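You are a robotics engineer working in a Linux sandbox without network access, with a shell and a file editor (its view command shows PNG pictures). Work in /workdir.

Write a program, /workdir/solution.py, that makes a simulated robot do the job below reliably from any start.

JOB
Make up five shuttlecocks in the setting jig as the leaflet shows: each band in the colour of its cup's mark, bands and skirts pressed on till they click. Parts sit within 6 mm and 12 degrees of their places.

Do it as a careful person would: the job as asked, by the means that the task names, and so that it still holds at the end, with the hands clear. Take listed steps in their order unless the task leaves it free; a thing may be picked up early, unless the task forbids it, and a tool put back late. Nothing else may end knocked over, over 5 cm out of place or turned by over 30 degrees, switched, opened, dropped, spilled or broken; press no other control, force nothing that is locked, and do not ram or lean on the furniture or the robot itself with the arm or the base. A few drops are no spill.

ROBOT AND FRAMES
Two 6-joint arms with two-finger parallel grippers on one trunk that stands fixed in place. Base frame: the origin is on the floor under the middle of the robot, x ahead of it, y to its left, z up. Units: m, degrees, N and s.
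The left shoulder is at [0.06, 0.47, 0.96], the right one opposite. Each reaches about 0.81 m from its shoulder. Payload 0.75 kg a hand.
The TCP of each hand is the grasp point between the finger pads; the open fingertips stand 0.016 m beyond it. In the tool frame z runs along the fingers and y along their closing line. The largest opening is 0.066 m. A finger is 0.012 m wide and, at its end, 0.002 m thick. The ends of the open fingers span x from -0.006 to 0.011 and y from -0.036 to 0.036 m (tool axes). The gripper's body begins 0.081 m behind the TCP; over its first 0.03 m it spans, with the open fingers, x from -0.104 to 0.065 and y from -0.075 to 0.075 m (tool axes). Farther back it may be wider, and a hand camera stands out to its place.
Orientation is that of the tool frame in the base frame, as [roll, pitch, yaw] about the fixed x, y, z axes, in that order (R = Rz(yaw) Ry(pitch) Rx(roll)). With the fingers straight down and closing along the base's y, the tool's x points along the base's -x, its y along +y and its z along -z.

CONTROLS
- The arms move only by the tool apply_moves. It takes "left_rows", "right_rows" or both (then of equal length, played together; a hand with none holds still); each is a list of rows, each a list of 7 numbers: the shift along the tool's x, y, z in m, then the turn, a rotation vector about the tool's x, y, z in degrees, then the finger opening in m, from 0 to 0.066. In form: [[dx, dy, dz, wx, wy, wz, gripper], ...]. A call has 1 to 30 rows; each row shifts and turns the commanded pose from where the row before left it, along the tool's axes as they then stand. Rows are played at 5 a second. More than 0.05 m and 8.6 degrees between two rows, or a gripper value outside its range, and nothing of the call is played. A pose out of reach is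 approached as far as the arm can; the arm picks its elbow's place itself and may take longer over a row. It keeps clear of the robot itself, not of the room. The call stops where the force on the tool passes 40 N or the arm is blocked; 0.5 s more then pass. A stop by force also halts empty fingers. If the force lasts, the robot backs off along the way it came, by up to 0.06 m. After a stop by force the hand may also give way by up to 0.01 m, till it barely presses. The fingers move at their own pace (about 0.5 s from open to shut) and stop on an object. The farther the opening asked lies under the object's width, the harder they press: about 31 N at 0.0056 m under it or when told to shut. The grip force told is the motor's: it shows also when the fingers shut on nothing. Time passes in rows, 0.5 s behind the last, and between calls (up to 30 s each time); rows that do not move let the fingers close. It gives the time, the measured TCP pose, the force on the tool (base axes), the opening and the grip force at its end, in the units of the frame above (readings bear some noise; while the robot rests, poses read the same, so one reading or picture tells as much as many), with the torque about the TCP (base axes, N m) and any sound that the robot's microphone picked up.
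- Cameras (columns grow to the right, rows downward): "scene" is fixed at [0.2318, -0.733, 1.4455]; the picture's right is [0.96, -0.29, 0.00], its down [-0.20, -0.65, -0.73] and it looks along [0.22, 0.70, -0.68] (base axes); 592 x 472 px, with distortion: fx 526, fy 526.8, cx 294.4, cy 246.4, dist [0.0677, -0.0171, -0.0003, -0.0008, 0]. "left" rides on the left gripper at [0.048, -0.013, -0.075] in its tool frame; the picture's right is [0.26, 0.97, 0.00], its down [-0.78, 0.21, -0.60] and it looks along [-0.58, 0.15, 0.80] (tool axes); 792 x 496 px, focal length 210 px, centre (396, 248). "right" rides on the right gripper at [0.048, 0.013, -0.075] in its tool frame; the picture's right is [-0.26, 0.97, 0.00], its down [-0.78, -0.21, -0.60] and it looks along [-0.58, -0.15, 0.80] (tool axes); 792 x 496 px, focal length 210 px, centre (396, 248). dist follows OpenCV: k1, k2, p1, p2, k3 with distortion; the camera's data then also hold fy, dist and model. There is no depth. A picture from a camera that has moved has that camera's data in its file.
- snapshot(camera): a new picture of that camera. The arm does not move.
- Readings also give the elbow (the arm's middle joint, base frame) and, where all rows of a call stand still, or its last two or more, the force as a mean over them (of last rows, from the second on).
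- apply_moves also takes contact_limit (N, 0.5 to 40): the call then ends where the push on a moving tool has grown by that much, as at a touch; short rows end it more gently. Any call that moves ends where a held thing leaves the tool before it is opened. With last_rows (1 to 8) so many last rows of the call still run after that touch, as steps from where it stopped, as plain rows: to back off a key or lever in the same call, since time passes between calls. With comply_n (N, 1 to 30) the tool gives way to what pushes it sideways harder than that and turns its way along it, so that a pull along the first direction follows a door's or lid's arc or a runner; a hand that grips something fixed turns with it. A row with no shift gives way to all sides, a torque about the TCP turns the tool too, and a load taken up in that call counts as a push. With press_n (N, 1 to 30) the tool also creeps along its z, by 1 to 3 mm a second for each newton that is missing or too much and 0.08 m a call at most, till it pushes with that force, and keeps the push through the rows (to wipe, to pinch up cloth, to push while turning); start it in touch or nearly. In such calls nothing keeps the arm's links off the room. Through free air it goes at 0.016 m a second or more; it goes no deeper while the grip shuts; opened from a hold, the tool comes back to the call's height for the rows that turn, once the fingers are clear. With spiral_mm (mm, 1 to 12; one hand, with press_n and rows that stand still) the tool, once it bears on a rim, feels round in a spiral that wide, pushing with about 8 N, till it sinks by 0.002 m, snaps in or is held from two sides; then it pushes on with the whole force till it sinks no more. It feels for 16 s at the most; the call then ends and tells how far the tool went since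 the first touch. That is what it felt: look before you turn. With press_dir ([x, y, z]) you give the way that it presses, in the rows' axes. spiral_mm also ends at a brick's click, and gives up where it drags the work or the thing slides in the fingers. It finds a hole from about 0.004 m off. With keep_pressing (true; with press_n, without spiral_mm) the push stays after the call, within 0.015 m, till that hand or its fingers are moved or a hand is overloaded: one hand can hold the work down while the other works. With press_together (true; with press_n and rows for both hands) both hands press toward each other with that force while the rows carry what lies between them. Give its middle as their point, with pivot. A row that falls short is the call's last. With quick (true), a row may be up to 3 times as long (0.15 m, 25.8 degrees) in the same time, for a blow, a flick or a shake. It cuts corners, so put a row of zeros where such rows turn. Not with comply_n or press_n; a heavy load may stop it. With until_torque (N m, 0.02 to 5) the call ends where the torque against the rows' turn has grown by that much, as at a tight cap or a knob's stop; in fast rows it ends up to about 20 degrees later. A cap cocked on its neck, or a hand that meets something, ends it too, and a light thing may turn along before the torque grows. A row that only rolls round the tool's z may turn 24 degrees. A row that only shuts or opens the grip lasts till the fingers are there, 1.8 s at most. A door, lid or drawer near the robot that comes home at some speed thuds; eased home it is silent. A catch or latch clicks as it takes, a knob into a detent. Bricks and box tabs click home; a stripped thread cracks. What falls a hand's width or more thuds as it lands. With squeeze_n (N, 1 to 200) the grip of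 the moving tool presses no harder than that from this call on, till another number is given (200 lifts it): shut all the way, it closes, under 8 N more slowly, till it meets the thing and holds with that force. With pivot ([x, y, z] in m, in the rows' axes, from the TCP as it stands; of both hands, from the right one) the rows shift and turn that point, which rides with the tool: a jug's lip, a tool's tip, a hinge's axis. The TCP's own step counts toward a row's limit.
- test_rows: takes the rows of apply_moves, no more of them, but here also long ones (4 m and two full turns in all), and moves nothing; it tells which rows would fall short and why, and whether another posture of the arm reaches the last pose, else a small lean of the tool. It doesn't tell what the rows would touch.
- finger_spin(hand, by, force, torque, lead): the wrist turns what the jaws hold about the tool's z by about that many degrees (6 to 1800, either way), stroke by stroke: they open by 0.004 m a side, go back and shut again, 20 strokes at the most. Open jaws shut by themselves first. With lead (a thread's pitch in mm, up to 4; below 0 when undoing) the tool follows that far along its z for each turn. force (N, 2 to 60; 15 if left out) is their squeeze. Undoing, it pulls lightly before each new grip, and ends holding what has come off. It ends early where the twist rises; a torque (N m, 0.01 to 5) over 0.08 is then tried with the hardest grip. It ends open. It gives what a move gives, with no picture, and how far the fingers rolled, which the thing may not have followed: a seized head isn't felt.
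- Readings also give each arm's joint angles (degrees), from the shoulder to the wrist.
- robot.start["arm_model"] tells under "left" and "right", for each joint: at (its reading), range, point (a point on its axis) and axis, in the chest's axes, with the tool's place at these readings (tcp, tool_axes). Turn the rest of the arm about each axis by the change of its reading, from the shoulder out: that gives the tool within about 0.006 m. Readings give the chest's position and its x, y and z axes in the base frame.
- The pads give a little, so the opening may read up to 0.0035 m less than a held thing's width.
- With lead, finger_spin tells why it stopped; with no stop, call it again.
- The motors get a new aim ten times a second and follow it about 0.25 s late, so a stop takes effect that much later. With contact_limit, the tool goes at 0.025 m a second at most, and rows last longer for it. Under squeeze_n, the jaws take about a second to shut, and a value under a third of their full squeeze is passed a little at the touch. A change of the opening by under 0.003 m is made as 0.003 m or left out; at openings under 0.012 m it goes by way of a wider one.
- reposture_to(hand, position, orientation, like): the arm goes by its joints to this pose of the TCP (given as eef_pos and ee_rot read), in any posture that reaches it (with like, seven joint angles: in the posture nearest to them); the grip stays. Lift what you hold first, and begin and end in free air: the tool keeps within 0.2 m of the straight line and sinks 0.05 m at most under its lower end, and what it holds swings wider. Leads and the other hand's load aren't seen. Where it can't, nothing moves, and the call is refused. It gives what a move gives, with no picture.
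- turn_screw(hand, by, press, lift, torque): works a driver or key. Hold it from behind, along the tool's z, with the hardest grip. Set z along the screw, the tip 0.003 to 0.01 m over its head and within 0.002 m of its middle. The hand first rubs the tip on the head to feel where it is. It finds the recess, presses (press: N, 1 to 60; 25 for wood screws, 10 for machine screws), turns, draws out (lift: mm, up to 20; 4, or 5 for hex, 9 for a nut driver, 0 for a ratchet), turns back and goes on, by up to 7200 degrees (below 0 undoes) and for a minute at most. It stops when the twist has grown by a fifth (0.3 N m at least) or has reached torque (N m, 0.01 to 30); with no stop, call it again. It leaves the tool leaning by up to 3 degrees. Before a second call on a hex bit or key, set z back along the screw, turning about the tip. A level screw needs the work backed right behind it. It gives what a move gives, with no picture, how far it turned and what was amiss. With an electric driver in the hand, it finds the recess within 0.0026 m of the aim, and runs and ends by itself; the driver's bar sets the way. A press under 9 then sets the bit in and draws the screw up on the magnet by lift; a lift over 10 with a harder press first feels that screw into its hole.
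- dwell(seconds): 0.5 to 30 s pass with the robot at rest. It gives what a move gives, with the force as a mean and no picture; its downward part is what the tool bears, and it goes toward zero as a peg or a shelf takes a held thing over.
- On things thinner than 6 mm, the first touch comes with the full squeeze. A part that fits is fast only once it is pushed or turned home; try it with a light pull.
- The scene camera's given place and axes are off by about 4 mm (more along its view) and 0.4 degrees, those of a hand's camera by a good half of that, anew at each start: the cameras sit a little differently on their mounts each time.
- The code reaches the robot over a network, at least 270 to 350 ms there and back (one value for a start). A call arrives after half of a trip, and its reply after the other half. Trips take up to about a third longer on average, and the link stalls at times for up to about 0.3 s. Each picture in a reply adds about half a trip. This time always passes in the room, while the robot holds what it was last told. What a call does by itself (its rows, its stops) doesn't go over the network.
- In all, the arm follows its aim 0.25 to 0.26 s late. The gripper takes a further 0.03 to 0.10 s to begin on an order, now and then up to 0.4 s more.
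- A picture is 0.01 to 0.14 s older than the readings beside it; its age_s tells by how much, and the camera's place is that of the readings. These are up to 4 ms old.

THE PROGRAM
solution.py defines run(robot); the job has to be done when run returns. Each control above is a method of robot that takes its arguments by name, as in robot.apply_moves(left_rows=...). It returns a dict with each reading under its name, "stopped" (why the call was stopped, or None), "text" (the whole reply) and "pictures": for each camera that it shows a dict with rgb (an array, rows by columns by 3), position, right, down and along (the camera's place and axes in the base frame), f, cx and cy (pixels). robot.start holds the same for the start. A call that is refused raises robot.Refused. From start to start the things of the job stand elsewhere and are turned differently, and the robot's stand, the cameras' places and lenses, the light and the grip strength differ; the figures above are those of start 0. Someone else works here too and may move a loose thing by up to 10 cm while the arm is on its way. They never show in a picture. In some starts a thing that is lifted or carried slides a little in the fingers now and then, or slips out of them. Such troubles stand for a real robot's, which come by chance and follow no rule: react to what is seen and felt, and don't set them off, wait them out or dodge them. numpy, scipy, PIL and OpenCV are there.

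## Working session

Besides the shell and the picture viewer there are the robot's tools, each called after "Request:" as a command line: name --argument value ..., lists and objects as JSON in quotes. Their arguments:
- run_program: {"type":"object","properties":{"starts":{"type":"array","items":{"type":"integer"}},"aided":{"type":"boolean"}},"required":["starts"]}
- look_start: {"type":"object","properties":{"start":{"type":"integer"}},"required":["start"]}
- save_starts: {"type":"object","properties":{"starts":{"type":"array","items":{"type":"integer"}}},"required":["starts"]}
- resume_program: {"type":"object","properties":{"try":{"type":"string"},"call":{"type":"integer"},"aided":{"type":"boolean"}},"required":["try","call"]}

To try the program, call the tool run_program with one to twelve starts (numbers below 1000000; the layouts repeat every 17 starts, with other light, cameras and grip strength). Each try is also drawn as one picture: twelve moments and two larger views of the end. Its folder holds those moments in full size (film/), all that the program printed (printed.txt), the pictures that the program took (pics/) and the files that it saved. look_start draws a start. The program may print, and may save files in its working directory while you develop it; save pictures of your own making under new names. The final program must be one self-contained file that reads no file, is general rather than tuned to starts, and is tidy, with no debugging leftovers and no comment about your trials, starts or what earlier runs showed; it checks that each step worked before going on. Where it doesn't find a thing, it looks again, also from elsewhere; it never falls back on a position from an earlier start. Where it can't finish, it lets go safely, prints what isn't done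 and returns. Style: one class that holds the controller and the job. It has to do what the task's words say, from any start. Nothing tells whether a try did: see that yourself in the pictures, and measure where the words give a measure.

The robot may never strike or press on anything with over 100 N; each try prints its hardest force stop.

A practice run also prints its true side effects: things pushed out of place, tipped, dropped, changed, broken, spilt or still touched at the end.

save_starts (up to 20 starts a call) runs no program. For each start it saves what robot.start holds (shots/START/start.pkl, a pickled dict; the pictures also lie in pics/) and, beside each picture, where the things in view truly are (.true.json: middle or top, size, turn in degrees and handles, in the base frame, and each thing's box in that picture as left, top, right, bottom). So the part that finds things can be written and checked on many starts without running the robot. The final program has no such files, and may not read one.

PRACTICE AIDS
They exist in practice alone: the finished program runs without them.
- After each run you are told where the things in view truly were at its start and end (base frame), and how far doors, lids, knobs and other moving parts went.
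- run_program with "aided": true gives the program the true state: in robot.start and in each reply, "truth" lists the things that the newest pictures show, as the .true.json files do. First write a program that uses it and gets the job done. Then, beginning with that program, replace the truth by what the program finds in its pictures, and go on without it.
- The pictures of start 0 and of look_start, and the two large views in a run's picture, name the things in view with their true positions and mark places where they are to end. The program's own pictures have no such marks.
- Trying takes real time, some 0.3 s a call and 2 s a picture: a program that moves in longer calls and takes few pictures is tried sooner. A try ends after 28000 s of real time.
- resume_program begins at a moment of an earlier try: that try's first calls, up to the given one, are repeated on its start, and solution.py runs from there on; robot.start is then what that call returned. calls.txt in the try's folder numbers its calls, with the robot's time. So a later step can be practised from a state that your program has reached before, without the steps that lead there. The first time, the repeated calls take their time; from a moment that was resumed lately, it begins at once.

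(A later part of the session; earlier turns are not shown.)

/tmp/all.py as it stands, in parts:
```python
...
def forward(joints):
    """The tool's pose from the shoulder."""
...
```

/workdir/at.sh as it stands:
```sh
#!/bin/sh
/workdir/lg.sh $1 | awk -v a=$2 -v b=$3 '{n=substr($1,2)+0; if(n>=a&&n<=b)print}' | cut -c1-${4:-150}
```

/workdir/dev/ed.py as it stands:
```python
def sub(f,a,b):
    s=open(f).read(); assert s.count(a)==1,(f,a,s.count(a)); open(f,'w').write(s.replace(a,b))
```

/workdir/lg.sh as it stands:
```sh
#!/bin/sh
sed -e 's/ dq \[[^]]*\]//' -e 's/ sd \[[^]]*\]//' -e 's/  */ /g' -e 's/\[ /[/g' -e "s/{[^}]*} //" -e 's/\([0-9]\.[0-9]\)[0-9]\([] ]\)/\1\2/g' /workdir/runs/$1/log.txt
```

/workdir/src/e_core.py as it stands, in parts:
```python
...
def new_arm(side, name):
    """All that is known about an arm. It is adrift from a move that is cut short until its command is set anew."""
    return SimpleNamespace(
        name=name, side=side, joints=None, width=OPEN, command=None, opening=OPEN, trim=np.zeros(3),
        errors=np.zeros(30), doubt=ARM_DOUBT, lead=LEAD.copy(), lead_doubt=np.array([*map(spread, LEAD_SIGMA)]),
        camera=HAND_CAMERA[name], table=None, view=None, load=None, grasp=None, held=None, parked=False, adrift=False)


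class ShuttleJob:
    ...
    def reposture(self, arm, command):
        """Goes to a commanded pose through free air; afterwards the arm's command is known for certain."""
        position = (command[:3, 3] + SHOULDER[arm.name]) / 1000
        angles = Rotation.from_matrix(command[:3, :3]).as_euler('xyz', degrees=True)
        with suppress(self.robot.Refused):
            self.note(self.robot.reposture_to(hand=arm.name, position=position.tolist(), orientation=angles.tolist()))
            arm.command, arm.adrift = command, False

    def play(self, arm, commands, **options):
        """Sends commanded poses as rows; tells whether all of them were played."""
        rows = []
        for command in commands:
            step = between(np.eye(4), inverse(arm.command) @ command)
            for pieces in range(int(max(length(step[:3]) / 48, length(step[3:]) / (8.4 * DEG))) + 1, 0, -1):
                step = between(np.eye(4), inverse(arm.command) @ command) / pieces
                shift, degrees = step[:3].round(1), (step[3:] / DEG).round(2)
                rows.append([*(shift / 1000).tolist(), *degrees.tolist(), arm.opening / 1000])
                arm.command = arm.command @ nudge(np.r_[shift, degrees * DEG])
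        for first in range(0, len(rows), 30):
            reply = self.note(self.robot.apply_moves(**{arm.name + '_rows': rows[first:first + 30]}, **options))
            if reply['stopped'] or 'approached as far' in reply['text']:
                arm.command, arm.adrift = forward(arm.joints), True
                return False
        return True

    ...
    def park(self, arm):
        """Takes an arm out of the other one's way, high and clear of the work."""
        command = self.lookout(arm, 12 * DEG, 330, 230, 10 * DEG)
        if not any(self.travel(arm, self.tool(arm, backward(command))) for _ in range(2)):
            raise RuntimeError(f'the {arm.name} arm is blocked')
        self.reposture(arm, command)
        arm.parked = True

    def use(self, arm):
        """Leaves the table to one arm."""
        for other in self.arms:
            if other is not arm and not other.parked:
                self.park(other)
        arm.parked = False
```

View /workdir/pics/a.png

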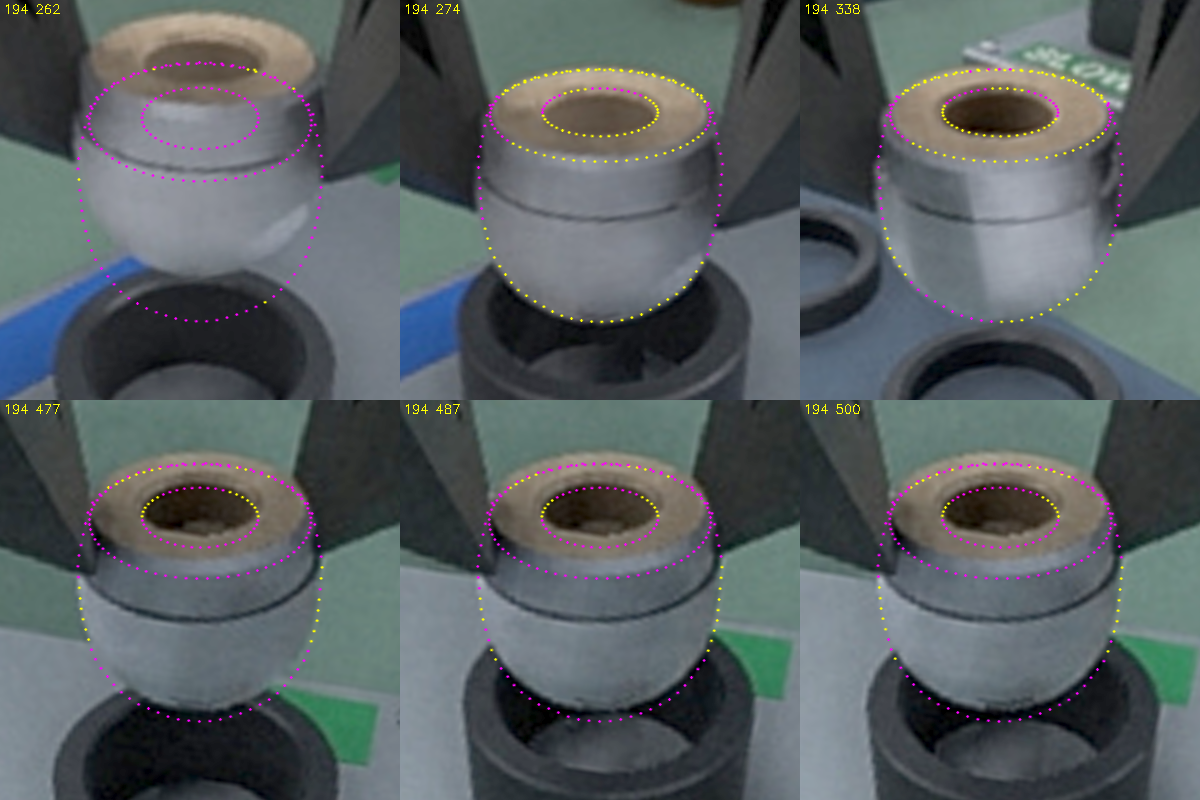

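```bash
cd /workdir && cat src/f_find.py src/g_route.py
```

```text
    # ------------------------------------------------------------ finding the station and the parts

    def find_station(self):
        """Slides a plan of the station over what all three cameras see of the table."""
        self.station = pose((0, 0, TABLE_HEIGHT))
        cell, layers = 4, np.array([layer(name) for name in ('table', 'tray', 'pale')])
        ground = np.moveaxis(np.mgrid[-100:1000:cell, -700:800:cell, 5:6], 0, -1)[:, :, 0]
        seen = 0
        for view, blur in [(self.scene(), 1)] + [(self.snapshot(arm), 4) for arm in self.arms]:
            from_above = share(view, pixels_of(view, ground)[:, :, None], layers)
            seen = seen + cv2.GaussianBlur(np.float32(from_above), (0, 0), blur)
        corner, best = np.array([-200, -360]), -np.inf
        for yaw in np.arange(-20, 21) * DEG:
            plan = np.zeros((150, 220, 3), np.float32)
            for margin in (16, 0):
                for centre, half, _, _, colour, _ in PLATES:
                    outline = centre + np.array([(1, 1), (1, -1), (-1, -1), (-1, 1)]) * np.add(half, margin)
                    value = (1, -1, -1) if margin else (-1, 1, 0) if colour == 'tray' else (-1, 0, 1)
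                    fill_hull(plan, ((outline @ about_z(yaw)[:2, :2].T - corner) / cell)[:, ::-1], value)
            _, score, _, (column, row) = cv2.minMaxLoc(cv2.matchTemplate(seen, plan, cv2.TM_CCORR))
            if score > best:
                best, found = score, pose((*(ground[row, column, :2] - corner), TABLE_HEIGHT), about_z(yaw))
        self.station = found

    def find_bearings(self):
        """Finds the cameras on the hands, the station on the table, and the hands over the station."""
        for bearing, reach, height in ((48, 350, 210), (38, 380, 260), (58, 360, 290)):
            for arm in self.arms:
                self.reposture(arm, self.lookout(arm, bearing * DEG, reach, height, 25 * DEG))
                arm.errors, arm.doubt = 0 * arm.errors, ARM_DOUBT
            if all([self.calibrate_camera(arm) for arm in self.arms]):
                self.find_station()
                views = [self.look(arm) for arm in self.arms]
                if all(view.placed for view in views):
                    return views
        raise RuntimeError('the jig and its trays were not found')

    def overview(self):
        """The scene camera's view with both arms out of the way, in a list that is empty if it shows too little."""
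        for arm in self.arms:
            if not arm.parked:
                self.park(arm)
        view = self.scene()
        match = fit([(view, np.eye(4))], spread(4, 4, 7, [.5 * DEG] * 3), station_outline(view.pose))
        view.pose = view.pose @ inverse(nudge(match.step))
        light, table, tray = view.layers[[layer('thread'), layer('table'), layer('tray')]] / 255
        dark = np.uint8((light < .35) & (table + tray < .3))
        arms = cv2.morphologyEx(dark, cv2.MORPH_OPEN, np.ones((27, 27), np.uint8))
        view.clear = view.clear & ~arms
        return [view] if match.hits >= 40 and match.quality > .2 else []

    def nearer_arm(self, spot):
        """The arm that is nearer to a spot on the table, and the way from its shoulder to that spot."""
        ways = [(arm, apply(self.station, (*spot, 0)) - SHOULDER[arm.name]) for arm in self.arms]
        return min(ways, key=lambda way: length(way[1]))

    def cleared(self, tools):
        """Lifts poses of the open hand till it is well clear of all things."""
        return lifted(tools, np.maximum(25 - gap(widened(self.heights(), 20), apply(tools, hand_shape(OPEN))), 0))

    def look_from(self, arm, tool):
        self.use(arm)
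        arm.opening = OPEN
        self.travel(arm, tool)
        return self.look(arm)

    def look_at(self, spot, height):
        """A view of a spot on the table from the nearer hand, which stands that high."""
        arm, (x, y, _) = self.nearer_arm(spot)
        tilt = np.clip((np.hypot(x, y) - 380) / 14, 0, 25) * DEG
        reach = np.clip(np.hypot(x, y) + 65 - (height + 60) * np.tan(tilt + 18 * DEG), 300, 570)
        command = self.lookout(arm, -np.sign(SHOULDER[arm.name][1]) * np.arctan2(y, x), reach, height, tilt)
        return self.look_from(arm, self.cleared(self.tool(arm, backward(command))))

    def study(self, spot):
        """Close views of a spot from three sides, as far as the nearer hand can get there."""
        arm, (x, y, _) = self.nearer_arm(spot)
        lean, spin, back = lattice((-15, 0, 15, 30, 45), np.arange(-120, 121, 20), (0, 60, 120)).T
        tools = (pose((*spot, 15), about_z(np.arctan2(y, x)) @ about_y(-lean * DEG) @ about_z(spin * DEG))
                 @ pose(np.c_[-40 - back / 2, 0 * back, 90 + back], about_y(np.pi)))
        tools = self.cleared(lifted(tools, np.maximum(105 - tools[:, 2, 3], 0)))
        price = strain(self.joints_for(arm, tools)) + (lean / 25) ** 2 + back / 20
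        chosen = {(price + ((spin - side) / 25) ** 2).argmin(): side for side in (-100, 0, 100)}
        return [self.look_from(arm, tools[number]) for number in chosen if np.isfinite(price[number])]

    def find_surroundings(self, views):
        """Adds the leaflet to the height map, and whatever covers the table to both sides of the station."""
        guesses = lattice(np.arange(170, 480, 10), np.arange(-260, 300, 14), np.arange(-36, 37, 4) * DEG)
        places = pose(guesses * (1, 1, 0), about_z(guesses[:, 2]))
        rim = walk(np.array([(74, -210, 128), LEAFLET[0], LEAFLET[1], (74, 210, 128)]), 30)
        inner, outer = rim * (1, .95, 1) + (5, 0, 9), rim * (1, 1.05, 1) - (10, 0, 0) * (rim[:, 2:] == 0)
        score = sum(((1 - share(view, pixels_of(view, apply(places, inner)), layer('table')))
                     * share(view, pixels_of(view, apply(places, inner)), layer('pale'))
                     * share(view, pixels_of(view, apply(places, outer)), layer('table'))).sum(1) for view in views)
        self.leaflet = places[score.argmax()]
        x, y, _ = np.moveaxis(apply(inverse(self.leaflet), GROUND), -1, 0)
        tent = np.clip(1.74 * (x + 8), 0, 262) * (abs(y) < 222) * (x < 220)
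        bare = np.max([share(view, pixels_of(view, GROUND), layer('table')) for view in views], 0) > .3
        beside = (widened(np.uint8(bare), 8) == 0) & (abs(GROUND[..., 1]) > HALF_WIDTH) & (GROUND[..., 0] > -60)
        clutter = beside * np.where(GROUND[..., 0] > 320, 262, 80)
        self.ground = np.float32(np.max([station_heights(), tent, clutter], 0))

    def read_marks(self, views):
        """Finds the colour of each cup's mark."""
        spots = np.array([lattice((x - 33, x - 25, x + 25, x + 33), y + np.arange(-18, 19, 3), 7) for x, y in CUPS])
        votes = [sum(share(view, pixels_of(view, spots), layer(colour)).sum(1) for view in views) for colour in COLOURS]
        self.marks = [COLOURS[index] for index in np.argmax(votes, 0)]

    def lookalikes(self, colour):
        """The corners of whatever else has a band's colour: some of the jig's marks, and the leaflet."""
        marks = [lattice(*zip(np.subtract(centre, half), np.add(centre, half)), top)
                 for (centre, half, top, *_), mark in zip(MARKS, np.repeat(self.marks, 2)) if mark == colour]
        return marks and marks + [apply(self.leaflet, LEAFLET)]

    def facing(self, views, kind, colour, spot):
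        """The sharpest views of a part at a spot; what stands before it or looks like it is covered."""
        around = spot + lattice((-12, 0, 12), (-12, 0, 12), 0)
        worth = [visible(view, pixels_of(view, around)).sum() * view.focal[0] / length(view.pose[:3, 3] - spot)
                 for view in views]
        views = [views[number] for number in np.argsort(worth)[::-1][:5] if worth[number]]
        parts = [part for part in self.parts if length(middle(part)[:2] - spot[:2]) > 8]
        for number, view in enumerate(views):
            eye = view.pose[:3, 3]
            hiding = [body(part)[::5] for part in parts if (part.kind, part.colour) == (kind, colour)
                      or length(middle(part) - eye) < length(spot - eye) - 12]
            views[number] = covered(view, hiding + self.lookalikes(colour))
            views[number].plain = covered(view, [JIG, FLOOR, apply(self.leaflet, LEAFLET)]).clear
        return views

    def refine(self, views, part, shift, degrees):
        """Corrects a loose part's pose, which is about this far off, by laying its outline onto the views."""
        doubt = wobble(KINDS[part.kind].bulk, part.pose[:3, :3].T, (shift, shift, shift / 2), [degrees] * 3)
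        sunk = part.kind == 'cone' and any(sits(part, in_jig('cone', cup)) for cup in range(len(CUPS)))
        outline = part_outline(part.kind, part.colour, 45 if sunk else -9)
        match = fit([(view, inverse(view.pose) @ part.pose) for view in views], doubt, outline)
        if match.quality > LIKELY:
            part.pose = settled(self.ground, self.seats(part.kind), part.kind, part.pose @ nudge(match.step))
        return match

    def recheck(self, views, part):
        """Corrects the pose of a part that is believed to be known."""
        return self.refine(self.facing(views, part.kind, part.colour, middle(part)), part, 2, 3)

    def examine(self, views, kind, colour, spot):
        """The part that suits the views best among those that stand or lie near a spot.

        Its merit ranks the poses that it may have; its sureness tells whether it is there at all.
        """
        model, heights, guesses = KINDS[kind], self.heights(), []
        views = self.facing(views, kind, colour, np.r_[spot, heights[under(spot)] + model.height / 2])
        seats = [seat for seat in self.seats(kind) if length(seat[:2, 3] - spot) < 10]
        spots = spot + lattice(*[np.arange(-4, 5) * model.size / 8] * 2)
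        for degrees in (0, *model.lying):
            for heading in range(0, 360, 30 if degrees % 180 else 360):
                axes = about_z(heading * DEG) @ about_y(degrees * DEG)
                low, high = (resting(below, kind, spots, axes) for below in (self.ground, heights))
                places = np.r_[low, high[high[:, 2, 3] > low[:, 2, 3] + 1]]
                scores = likeness(views, part_outline(kind, colour), places) + .7 * filling(views, kind, colour, places)
                guesses.append((scores.max() + .05 * (degrees % 180 == 0), places[scores.argmax()]))
        parts = []
        for place in seats + [place for _, place in sorted(guesses, key=lambda guess: -guess[0])[:8]]:
            part = SimpleNamespace(kind=kind, colour=colour, pose=place, cup=None)
            match = self.refine(views, part, *((2, 3) if len(parts) < len(seats) else (model.size / 8, 13)))
            filled = 0 if kind == 'band' else filling(views, kind, colour, part.pose[None])[0]
            seated = any(sits(part, seat) for seat in seats)
            part.sureness = (match.quality * (middle(part)[0] > NEAR_EDGE) + min(filled, .15)
                             + (.05 if seated else -.05) + .13 * (kind == 'skirt'))
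            part.merit = match.quality * match.hits * (1 + filled) * (2.6 if kind == 'band' else 1.4) ** seated
            parts.append(part)
        return max(parts, key=lambda part: part.merit)

    def sites(self, views, kind, colour):
        """The spots at which a part's colour shows from all sides without a known thing being there."""
        points, votes, seen = GROUND + np.multiply.outer(self.ground + min(KINDS[kind].bulk, 25), UP), 0, .5
        known = [body(part)[::5] for part in self.parts if part.kind != 'cork' or kind != 'band']
        known += self.lookalikes(colour) + [apply(self.leaflet, LEAFLET)] + [JIG, FLOOR] * (kind in ('cork', 'skirt'))
        for view in views:
            view = covered(view, known)
            pixels, weight = pixels_of(view, points), view.focal[0] / length(points - view.pose[:3, 3])
            for name in KINDS[kind].fills:
                votes = votes + weight * share(view, pixels, layer(name or colour))
            seen = seen + weight * visible(view, pixels)
        x, y, _ = np.moveaxis(GROUND, -1, 0)
        within = (self.ground < 30) & (x > NEAR_EDGE) & (x < FAR_END) & ((abs(y) < HALF_WIDTH) | (kind == 'cone'))
        votes = np.float32(votes / seen * within)
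        votes = cv2.GaussianBlur(votes, (0, 0), max(KINDS[kind].size / 4, 9) / CELL)
        peaks = (votes == widened(votes, 12)) & (votes > .3 * votes.max())
        return list(GROUND[peaks][np.argsort(-votes[peaks])[:12], :2])

    def missing(self):
        """The kind and colour of each part that the job needs and that isn't known to be anywhere."""
        needed = Counter(self.wanted(kind, cup) for kind, cup in STEPS)
        return needed - Counter((part.kind, part.colour) for part in self.parts)

    def wanted(self, kind, cup):
        return kind, self.marks[cup] if kind == 'band' else None

    def take_stock(self, views, former):
        """Finds these parts anew, and any that are missing.

        It looks on the seats and where they were, then where their colour shows, and last all over the pale jig.
        """
        self.parts = self.others(*former)
        for stage in ('known', 'colour', 'colour', 'jig'):
            for kind, colour in reversed(self.missing()):
                if stage == 'known':
                    spots = [seat[:2, 3] for seat in self.seats(kind)]
                    spots += [middle(part)[:2] for part in former if (part.kind, part.colour) == (kind, colour)]
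                elif stage == 'colour':
                    spots = self.sites(views, kind, colour)
                else:
                    spots = lattice(*(np.linspace(low + 8, high - 8, int((high - low) / KINDS[kind].size) + 1)
                                      for low, high in zip(JIG[0, :2], JIG[-1, :2])))
                found = [self.examine(views, kind, colour, spot) for spot in np.unique(np.round(spots), axis=0)
                         if self.vacant(kind, spot)]
                for part in sorted(found, key=lambda part: -part.sureness):
                    if part.sureness > SURE and self.vacant(kind, middle(part)) and self.missing()[kind, colour]:
                        self.parts.append(part)

    def vacant(self, kind, spot):
        """Whether no part of a kind is known to be at a point, or over a spot on the table."""
        return all(length(middle(part)[:len(spot)] - spot) > KINDS[kind].size / 2
                   for part in self.parts if part.kind == kind)

    def inspect(self, views):
        """Whether the last part of each cup is still in place; a cork or cone that isn't counts as loose again."""
        tops = [part for part in self.parts if part.cup is not None and part.kind != 'band'
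                and not any(other.cup == part.cup and other.pose[2, 3] > part.pose[2, 3] for other in self.parts)]
        for part in tops:
            seen = copy(part)
            match = self.recheck(views, seen)
            if part.kind == 'skirt' and match.shown > 200 and match.quality < FAINT / 2:
                raise RuntimeError(f'the shuttlecock of cup {part.cup + 1} has left it')
            if part.kind != 'skirt' and match.shown > 20 and (match.quality < FAINT or not sits(seen, part.pose)):
                part.pose, part.cup = seen.pose, None
        return all(part.cup is not None for part in tops)

    def survey(self, views):
        """Looks over the whole table, then closely at each stray part and wherever a missing one may be."""
        first, views = self.leaflet is None, views + self.overview()
        if first:
            self.find_surroundings(views)
        views += [self.look_at(spot, height) for *spot, height in SURVEY]
        if first:
            self.find_surroundings(views)
            self.read_marks(views)
        self.inspect(views)
        self.take_stock(views, self.loose())
        studied = []
        for attempt in range(3):
            odd = [part for part in self.loose() if (tilt_of(part.pose) > 0 if part.kind == 'cone' else strays(part))]
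            spots, count = [middle(part)[:2] for part in odd], len(studied)
            for wanted in self.missing():
                spots += self.sites(views, *wanted)[:2] + [np.mean(pair, 0) for pair in zip(CUPS, CUPS[1:]) if attempt]
            for spot in sorted(spots, key=lambda spot: spot[1]):
                if all(length(spot - other) > 25 for other in studied):
                    studied.append(spot)
                    views += self.study(spot)
            if len(studied) > count:
                self.take_stock(views, odd)

    # ------------------------------------------------------------ choosing the part, the arm and the grasp

    def loose(self, kind=None):
        return [part for part in self.parts if part.cup is None and kind in (None, part.kind)]

    def others(self, *parts):
        return [other for other in self.parts if not any(other is part for part in parts)]

    def heights(self, *without):
        """The height map of the station and all parts but the given ones."""
        return heaped(self.ground, map(body, self.others(*without)))

    def seats(self, kind):
        """The places made for a kind of part: on its tray, and in the cups that are ready for it."""
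        return seats_for(kind) + [in_jig(kind, cup) for cup in range(len(CUPS)) if self.next_for(cup) == kind]

    def prices(self, grasps, place, maps, reserve=0.):
        """What it costs each arm to hold a part at a pose with each grasp, and the tool's best pose for that."""
        tools = place @ SPINS @ inverse([grasp.held for grasp in grasps])[:, None]
        price = np.array([strain(self.joints_for(arm, tools) + (0, reserve, 0, 0, 0, 0))
                          + .1 * strain(self.joints_for(arm, lifted(tools, 70)) + (0, 0, 12 * DEG, 0, 0, 0))
                          for arm in self.arms])
        slant = abs(tools[..., 2, 1])
        price += np.where((slant < .75) & (tools[..., 2, 2] < -.3), (slant / .2) ** 2, np.inf)
        for failure in self.failures:
            price += 3 * (abs((tools - failure) * (1, 1, 1, .01)).max((-2, -1)) < .2)
        for number, grasp in enumerate(grasps):
            possible = np.isfinite(price[:, number]).any(0)
            points = apply(tools[number, possible], grasp.hand)
            below, wary = under(points), np.clip((6 - grasp.hand[:, 2]) / 30, 0, 1)
            for (margin, overlap, penalty), heights in zip(MARGINS, maps):
                tight = (points[..., 2] - margin * wary - heights[below]).min(1) < -overlap
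                price[:, number, possible] += np.where(tight, penalty, 0)
            price[:, number] += grasp.price
        return price.min(2), tools[np.arange(len(grasps)), price.argmin(2)]

    def free_places(self, kind, lying):
        """Where a part may be put down for a while: upright, and on request also on its side."""
        spots = SPARE_SPOTS[widened(self.heights(), 28)[under(SPARE_SPOTS)] == 0]
        standing = list(pose(np.c_[spots, np.zeros(len(spots))]))
        places = {'cork': seats_for(kind), 'skirt': self.seats(kind)}.get(kind, standing)
        for heading, tilt in lattice(np.arange(0, 360, 45), KINDS[kind].laid) * DEG if lying else []:
            places += [place for place in resting(0 * self.ground, kind, spots[::3], about_z(heading) @ about_y(tilt))
                       if gap(self.ground, apply(place, KINDS[kind].shape)) > -1]
        others = [body(part) for part in self.others(*(arm.load for arm in self.arms))
                  if part.cup is None or self.next_for(part.cup) != kind]
        others = widened(heaped(0 * self.ground - 9, others), 6)
        return [place for place in places if gap(others, apply(place, KINDS[kind].shape)) > 0]

    def first_leg(self, part, cup, places, relays):
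        """The first leg of a part's cheapest way. Its stops are the cup and free places, whose prices are in relays."""
        kind, grasps = part.kind, GRASPS[part.kind]
        below = [other for other in self.parts if cup is not None and other.cup == cup]
        pick_price, pick_tools = self.prices(grasps, part.pose, with_margins(self.heights(part)))
        home = self.prices(grasps, in_jig(kind, cup or 0), with_margins(self.heights(part, *below)),
                           RESERVE * (kind == 'band'))
        price, tools = map(np.array, zip(home, *relays))
        in_cups = [True] + [place[2, 3] == KINDS[kind].fitted for place in places]
        price[in_cups] += [STEEP_PRICE * grasp.steep for grasp in grasps]
        if cup is None:
            ahead = np.array([np.inf] + [nuisance(part, place) for place in places])
        else:
            ahead = np.array([0] + [np.inf] * len(places))
        for _ in range(4):
            holding = (price + ahead[:, None, None]).min(0)
            ahead = np.minimum(ahead, (price + holding).min((1, 2)) + RELAY_PRICE)
        total = pick_price + price + ahead[:, None, None] - part.pose[1, 3] / 400
        stop, side, hold = np.unravel_index(total.argmin(), total.shape)
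        return SimpleNamespace(part=part, arm=self.arms[side], grasp=grasps[hold], tool=pick_tools[side, hold],
                               place=tools[stop, side, hold] @ grasps[hold].held, cup=None if stop else cup,
                               price=total.min())

    def route(self, parts, cup=None):
        """The first leg of the cheapest way to bring one of the parts into a cup or, with no cup, out of the way.

        The way may lead over free places, at which the part changes hands or is taken with another grasp.
        """
        kind = parts[0].kind
        heights = self.heights(*parts) if len(parts) == 1 else self.heights()
        maps = with_margins(heaped(heights, FULL_JIG if cup is None else []))
        for effort, enough in enumerate((RELAY_PRICE, 5 * RELAY_PRICE, np.inf)):
            places = self.free_places(kind, lying=effort > 1) if effort else []
            relays = [self.prices(GRASPS[kind], place, maps) for place in places]
            best = min((self.first_leg(part, cup, places, relays) for part in parts), key=lambda leg: leg.price)
            if best.price < enough:
                return best
        return None

    def open_route(self, parts, cup):
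        """The first leg of a route or, if there is none, of moving aside a loose part that bars it."""
        leg = self.route(parts, cup)
        spots = np.array([middle(part)[:2] for part in parts] + ([] if cup is None else [CUPS[cup]]))
        for other in sorted(self.loose(), key=lambda other: length(spots - middle(other)[:2]).min())[:len(parts) + 3]:
            aside = not leg and self.route([other])
            if aside:
                other.pose, before = aside.place, other.pose
                leg = self.route(parts, cup) and aside
                other.pose = before
        return leg

    def next_for(self, cup):
        """The kind of part that a cup needs next, if any."""
        return [*KINDS, None][sum(part.cup == cup for part in self.parts)]

    def next_leg(self, parts, cup):
        """What to move next to get one of the parts into a cup: first of all whatever is or will be in the way."""
        kind, full = parts[0].kind, with_margins(heaped(self.ground, FULL_JIG))
        room = apply(in_jig(kind, cup), KINDS[kind].shape)
        for part in filter(strays, self.loose()):
            intrudes = gap(widened(heaped(0 * self.ground, [body(part)]), 4), room) < 0
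            shut_in = (kind == 'skirt' and not any(sits(part, seat) for seat in self.seats(part.kind))
                       and self.prices(GRASPS[part.kind], part.pose, full)[0].min() > 5)
            leg = (intrudes or shut_in) and self.open_route([part], cup if any(part is one for one in parts) else None)
            if leg:
                return leg
        return self.open_route(parts, cup)
```

```bash
cd /workdir/dev && cp -r ../src ../old/src_034 && cat ed.py && python - <<'EOF'
from ed import sub
sub('e_core.py',"""                arm.command, arm.adrift = forward(arm.joints), True
                return False""","""                for each in self.arms:
                    each.command, each.adrift = forward(each.joints), True
                return False""")
sub('e_core.py',"""                self.park(other)
        arm.parked = False""","""                self.park(other)
        if arm.parked and arm.adrift:
            self.reposture(arm, arm.command)
        arm.parked = False""")
sub('e_core.py','''"""All that is known about an arm. It is adrift from a move that is cut short until its command is set anew."""''','''"""All that is known about an arm. A move that is cut short leaves both adrift till their commands are set anew."""''')
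EOF
cd .. && awk 'length>120' src/*.py; ./at.sh 034_start194 755 835 220 | grep -v ' look ' | cut -c1-200 | head -100
```

```text
def sub(f,a,b):
    s=open(f).read(); assert s.count(a)==1,(f,a,s.count(a)); open(f,'w').write(s.replace(a,b))
[755] go r at [133.1 -146.5 66.5] err [3.2 -0.3 4.8] top 62 w 38.1
[755] PUT ok 
[755] PICK left skirt [65. 308. 7.]/0 grasp 40 q [-29. 49. 80. 39. 68. -122.]
[756] go r at [-49.9 -452.8 228.9] err [-0. 0.9 0.5] top 228 w 38.1
[758] go l at [57.6 289.8 108.3] err [-1.3 -0.6 -1.1] top 227 w 65.8
[759] refine skirt [65. 308. 7.]/0 step [-0.1 0.7 -0.3] [0.5 0.4] q 0.54/189 
[760] go l at [59.3 289.1 96.8] err [0.5 -0.3 0.4] top 108 w 65.8
[761] refine skirt [65. 308. 7.]/0 step [-0.2 0.8 -0.3] [0.8 0.4] q 0.47/182 
[762] go l at [59.4 289.6 81.6] err [0.3 0.2 -0.5] top 97 w 65.8
[763] push 0 z 79.3 err [-1.4 0. -0.8] F [-3. 1. 3.] w 65.8
[764] push 0 z 80.4 err [0.5 0.1 1. ] F [-4. 0. -1.] w 65.8
[765] go l at [64.9 305.9 80.5] err [0.4 0.4 0.9] top 80 w 65.8
[766] push 0 z 78.7 err [0.2 0.4 0.4] F [1. 1. 3.] w 65.8
[767] grip l 0 w 63.3 30.1 at [64.7 306. 78.5]
[768] go l at [64.9 306.5 88.5] err [-0. 0.6 0. ] top 89 w 63.3
[768] PUT None [130. -64. 25.6]/0 q [-42. 66. 41. -10. 33. 13.]
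[770] go l at [127.1 -64.6 117. ] err [0.2 -2.2 0.4] top 208 w 60.3
[771] LOAD [-3.6 0.1 2. ] [5.7 -5.1] q 0.5 w 60.3 SLID 
[772] go l at [132.1 -65. 104.7] err [0.1 0.5 -0.5] top 117 w 58.8
[773] push 0 z 101.4 err [-0.2 -0.1 -0.7] F [5. 0. 3.] w 58.8
[774] push 0 z 99.6 err [-0.6 0.4 -0.5] F [-4. 0. -1.] w 58.8
[775] push 0 z 98.8 err [0.3 0.6 0.6] F [-21. -0. 1.] w 58.8
[776] push 0 z 98.5 err [0.1 0.9 1.1] F [1. -0. -0.] w 58.8
[777] push 1 z 98.4 err [0.3 0.9 1.3] F [13. 0. 0.] w 58.8
[778] push 3 z 98.4 err [-0.9 -0. 1.4] F [23. 0. -1.] w 58.8
[778] PRESS 7 calls above 3.4 push 3 click False w 58.8
[779] LOAD [-1.3 0.8 1.6] [5.6 -2.1] q 0.4 w 58.8 SLID 
[780] go l at [131. -65.8 109.7] err [0.8 -0.6 3.7] top 106 w 58.8
[781] LOAD [-1.1 -0.3 -0.3] [0.5 -1.7] q 0.5 w 58.8 SLID 
[781] PUT FAILED 
[782] go l at [131.4 -66.2 123.1] err [0.4 -0. 3.3] top 120 w 58.8
[782] PUT None [141.5 26.8 32.4]/15 q [-41. 56. 61. 22. 27. -35.]
[783] go l at [130.2 15.6 118.5] err [-0. -1.2 0.6] top 123 w 58.8
[784] LOAD [-0.2 -0.2 -0. ] [0.3 -0.2] q 0.4 w 58.8 
[785] go l at [133. 18.5 109.2] err [0.1 3. 0.2] top 118 w 58.8
[786] push 0 z 104.5 err [-0.8 -0.8 -2.2] F [-12. 1. 1.] w 58.8
[787] push 0 z 104.8 err [0.2 0.4 0.6] F [2. -0. 4.] w 58.8
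[788] push 0 z 102.1 err [-0.7 -0.1 -1.4] F [-10. -0. 3.] w 58.8
[789] push 0 z 101.0 err [-0. -0.2 0.3] F [0. 0. 3.] w 58.8
[790] push 0 z 100.2 err [0.2 -0.6 0.6] F [2. -0. 3.] w 58.8
[791] push 0 z 98.0 err [-0.2 -0.2 -0.8] F [-5. 1. 2.] w 58.8
[792] push 0 z 97.6 err [0. -0.2 1. ] F [-9. 0. 4.] w 58.8
[793] push 1 z 97.7 err [1.1 -0.6 1.5] F [-1. -0. 4.] w 58.8
[794] push 3 z 97.4 err [0.5 -0.6 1.2] F [11. -0. 2.] w 58.8
[794] PRESS 10 calls above -1.3 push 3 click False w 58.8
[795] LOAD [-0.2 -0.2 0.2] [0.3 -0.2] q 0.4 w 58.8 
[796] grip l 71 w 66.0 0.1 at [131.2 16.1 97.6]
[797] go l at [132. 17.2 131. ] err [-0.1 1.4 -0.6] top 132 w 66.0
[798] refine skirt [141.5 26.8 32.4]/15 step [6.6 4.9 -0.4] [3.5 -3.3] q 0.02/255 
[798] PUT FAILED 
[799] go l at [132. 18.3 150. ] err [-0.6 0.8 -0.9] top 151 w 66.0
[799] SURVEY
[800] go l at [-50.3 351.6 229.8] err [1. -0.6 0.7] top 229 w 66.0
[803] go l at [-13. 377.8 198. ] err [-0.9 -0.2 -1.1] top 228 w 66.0
[805] go l at [77.7 372.5 197.8] err [-1.8 0.5 -1. ] top 199 w 66.0
[807] go l at [31.5 217. 238.9] err [0. -0. 0.8] top 238 w 66.0
[809] go l at [-19.2 184.1 127.7] err [0.7 -0.6 -0.1] top 239 w 66.0
[811] go l at [-34.2 90.1 126.4] err [-1.5 -1. -0.3] top 128 w 66.0
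[813] go l at [-50. 351.6 229.5] err [1.2 -0.6 0.4] top 229 w 66.0
[815] go r at [-35.7 -137.9 114.4] err [-0.9 0.1 -1. ] top 227 w 66.0
[817] go r at [-19.8 -243.4 116.6] err [0.2 0.5 -0.2] top 117 w 66.0
[819] go r at [14.3 -194.4 234.2] err [-0. -0.4 -1.2] top 235 w 66.0
[821] go r at [79.7 -376.8 237.1] err [-0.5 0.4 -0.4] top 237 w 66.0
[823] go r at [-16.6 -398.3 198.3] err [-1.6 -0.4 0. ] top 237 w 66.0
[824] refine cone [130. 188. 42.]/0 step [0.8 0.3 -1.5] [1.3 0.6] q 0.84/82 
[825] go r at [-48.6 -452.3 228.5] err [1.4 0.9 0.3] top 228 w 66.0
[828] go l at [76.2 114.7 105.7] err [1.2 -0.5 0.7] top 226 w 66.0
[830] go l at [32. 100.1 104.3] err [-0.4 -0.3 -0.6] top 106 w 66.0
[832] go l at [25.7 54.4 106.3] err [0.5 -0.3 1.3] top 105 w 66.0
[833] STOCK missing [] [('cone', '[164. -324.2 0. ]/0', ''), ('cone', '[260.4 -221.3 0. ]/0', ''), ('cone', '[170.9 -223.1 0. ]/0', ''), ('cone', '[75.5 -202.1 0. ]/0', ''), ('skirt', '[115.3 75.7 20.
[833] PICK left skirt [110. 392. 7.]/0 grasp 40 q [13. 52. 74. -47. 67. 122.]
[835] go l at [107.6 411.5 109.3] err [-0.4 0.1 -0.2] top 136 w 66.0Traceback (most recent call last):
  File "<stdin>", line 2, in <module>
  File "/workdir/dev/ed.py", line 2, in sub
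    s=open(f).read(); assert s.count(a)==1,(f,a,s.count(a)); open(f,'w').write(s.replace(a,b))
      ~~~~^^^
FileNotFoundError: [Errno 2] No such file or directory: 'e_core.py'
```

```bash
cd /workdir && ./at.sh 034_start194 836 885 220 | grep -v ' look ' | cut -c1-200 | head -60; cat dev/v1.py; ./lg.sh 034_start194 | grep -E 'PICK|PUT [0-9N]' | grep -A1 skirt | cut -c1-150
```

```text
[836] refine skirt [110. 392. 7.]/0 step [-0.2 -0.5 -0.3] [-0.4 -0. ] q 0.51/191 
[837] go l at [107.3 410.8 96.6] err [-0.8 -0.2 0.2] top 109 w 66.0
[838] refine skirt [110. 392. 7.]/0 step [-0. -0.9 -0.4] [-0.9 -0.3] q 0.50/184 
[839] go l at [107.6 411. 82.1] err [-0.5 -0.2 -0.1] top 97 w 66.0
[840] push 0 z 81.2 err [-0.4 -0.3 1. ] F [1. 1. 4.] w 66.0
[841] go l at [110.6 394.4 80.5] err [0.8 -0.2 0.8] top 81 w 66.0
[842] push 0 z 76.3 err [-0.9 0.1 -2. ] F [9. 1. -1.] w 66.0
[843] push 0 z 78.2 err [1. 0.3 0.5] F [-3. -1. -2.] w 66.0
[844] push 0 z 78.1 err [1.2 0.2 0.2] F [4. 0. -0.] w 66.0
[845] push 0 z 76.3 err [-1.5 -0. -1.5] F [8. 0. -2.] w 66.0
[846] push 0 z 77.8 err [-0.4 -0.1 0.1] F [-4. 0. -1.] w 66.0
[847] grip l 0 w 61.9 30.2 at [109.4 394.2 77.8]
[848] go l at [110.3 394.7 88. ] err [0.9 0.3 0.2] top 88 w 61.9
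[848] PUT None [130. -64. 25.6]/0 q [-47. 69. 36. 21. 40. -35.]
[850] go l at [126.6 -64.1 116.8] err [-0.1 -2.3 1.2] top 216 w 61.9
[851] LOAD [1.4 0.2 -2.3] [-0.4 -4.2] q 0.3 w 61.9 SLID 
[852] go l at [127.7 -61.9 109.8] err [-0.5 1.1 0.7] top 117 w 61.9
[853] push 0 z 106.4 err [-0.5 0.6 -0.8] F [-9. -0. 1.] w 61.9
[854] push 0 z 104.2 err [-0.2 0.2 -0.9] F [-20. -0. 0.] w 61.9
[855] push 0 z 106.2 err [0.5 0.7 3.4] F [21. -1. -3.] w 61.9
[856] push 1 z 102.4 err [-1.9 0.3 -2.4] F [26. 0. -5.] w 61.9
[857] push 0 z 101.4 err [0.8 0.1 0.5] F [-9. -0. 2.] w 61.9
[858] push 0 z 101.9 err [-0.8 0.8 1.8] F [-3. 0. -4.] w 61.8
[859] push 1 z 101.4 err [0.8 -0.6 0.9] F [-17. 0. 4.] w 61.8
[860] push 3 z 100.9 err [1.3 -0.2 0.9] F [10. 1. 8.] w 61.8
[860] PRESS 9 calls above 1.9 push 3 click False w 61.8
[861] LOAD [0.1 0. -0.3] [-0.4 0.9] q 0.3 w 61.8 SLID 
[862] grip l 74 w 66.0 0.1 at [128.2 -64. 101.1]
[863] go l at [129.1 -63.4 134.9] err [0.3 1. -0.2] top 135 w 66.0
[864] refine skirt [130. -64. 25.6]/0 step [-0.6 0.1 -0.1] [-0.7 1.2] q 0.08/229 
[864] PUT FAILED 
[865] go l at [129.4 -63.7 157.6] err [0.3 0.2 2.8] top 155 w 66.0
[865] SURVEY
[866] go l at [-51.5 352.2 229.3] err [-0.3 -0.3 0.3] top 240 w 66.0
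[869] go l at [-12. 377.8 198.7] err [0. -0. -0.3] top 227 w 66.0
[871] go l at [79.8 372.9 198.9] err [0.2 1.4 -0. ] top 199 w 66.0
[873] go l at [30.6 217.8 239. ] err [-1.1 0.2 0.9] top 238 w 66.0
[875] go l at [-19.6 184.5 127.3] err [0.1 -0.5 -0.4] top 239 w 66.0
[877] go l at [-31.5 89.2 126.4] err [1.2 0.3 -0.3] top 127 w 66.0
[879] go l at [-51.2 352.7 229.1] err [-0.1 0.2 0.1] top 229 w 66.0
[881] go r at [-34.6 -136.9 115.7] err [0.4 -0.1 0.3] top 227 w 66.0
[883] go r at [-19.7 -243.8 117.2] err [-0.1 0.1 0.3] top 117 w 66.0
[885] go r at [14.1 -194.4 234.5] err [-0.3 -0.2 -1. ] top 235 w 66.0
from lib import *
ims=[]
for a in sys.argv[1:]:
    run,ns=a.split(':')
    L={l['n']:l for l in looks(run)}
    for n in map(int,ns.split(',')):
        im=raw(L[n]).copy(); cv2.putText(im,'%s %d'%(run,n),(5,20),0,.6,(255,255,0)); ims.append(cv2.resize(im,(600,376)))
        print(n,[(t[0],t[1].round(),t[2]) for t in truth_parts(L[n]['truth'],start_of(run)) if os.environ.get('K','zz') in t[0]])
mont(ims,'/workdir/pics/a.png',2)
[105] PICK left skirt [20. 392. 7.]/0 grasp 8 q [-3. 30. 104. -2. 38. -2.]
[116] PUT 0 [130. 188. 25.6]/0 q [-24. 54. 57. -3. 61. 2.]
--
[755] PICK left skirt [65. 308. 7.]/0 grasp 40 q [-29. 49. 80. 39. 68. -122.]
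[768] PUT None [130. -64. 25.6]/0 q [-42. 66. 41. -10. 33. 13.]
--
[833] PICK left skirt [110. 392. 7.]/0 grasp 40 q [13. 52. 74. -47. 67. 122.]
[848] PUT None [130. -64. 25.6]/0 q [-47. 69. 36. 21. 40. -35.]
[906] PICK left skirt [200. 392. 7.]/0 grasp 40 q [-13. 55. 68. 47. 48. -91.]
[917] PUT None [130. -64. 25.6]/0 q [-42. 67. 40. -10. 33. 13.]
[937] PICK right skirt [130. -64. 25.6]/0 grasp 33 q [41. 65. 40. 1. 41. 12.]
[947] PUT 4 [130. -148. 25.6]/0 q [34. 53. 63. 7. 30. 1.]
[988] PICK left skirt [155. 308. 7.]/0 grasp 40 q [3. 63. 52. -44. 76. -64.]
[999] PUT 3 [130. -64. 25.6]/0 q [-39. 67. 40. -25. 36. -144.]
[1047] PICK left skirt [115.4 75.2 21. ]/82 grasp 40 q [-50. 54. 82. 63. 37. 80.]
[1062] PUT 2 [130. 20. 25.6]/0 q [-41. 56. 62. 23. 26. -35.]
[1104] PICK left skirt [21.3 -23.2 71.8]/180 grasp 117 q [-66. 71. 51. 66. 71. 65.]
[1115] PUT None [57. 150.5 10.9]/72 q [-45. 75. 42. 35. 90. -143.]
[1167] PICK left skirt [60.6 152.9 9.2]/73 grasp 33 q [-9. 48. 95. -70. 41. -38.]
[1177] PUT 1 [130. 104. 25.6]/0 q [-35. 49. 71. 22. 31. -40.]
```

```bash
cd /workdir/dev && python - <<'EOF'
from ed import sub
f='../src/e_core.py'
sub(f,"""                arm.command, arm.adrift = forward(arm.joints), True
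                return False""","""                for each in self.arms:
                    each.command, each.adrift = forward(each.joints), True
                return False""")
sub(f,"""                self.park(other)
        arm.parked = False""","""                self.park(other)
        if arm.parked and arm.adrift:
            self.reposture(arm, arm.command)
        arm.parked = False""")
sub(f,'''"""All that is known about an arm. It is adrift from a move that is cut short until its command is set anew."""''','''"""All that is known about an arm. After a move that is cut short, both are adrift until commanded anew."""''')
EOF
awk 'length>120' ../src/*.py; export OMP_NUM_THREADS=1; python v1.py 034_start194:771,779,851,861,864,798
```

```text
771 []
779 []
851 []
861 []
864 []
798 []
```

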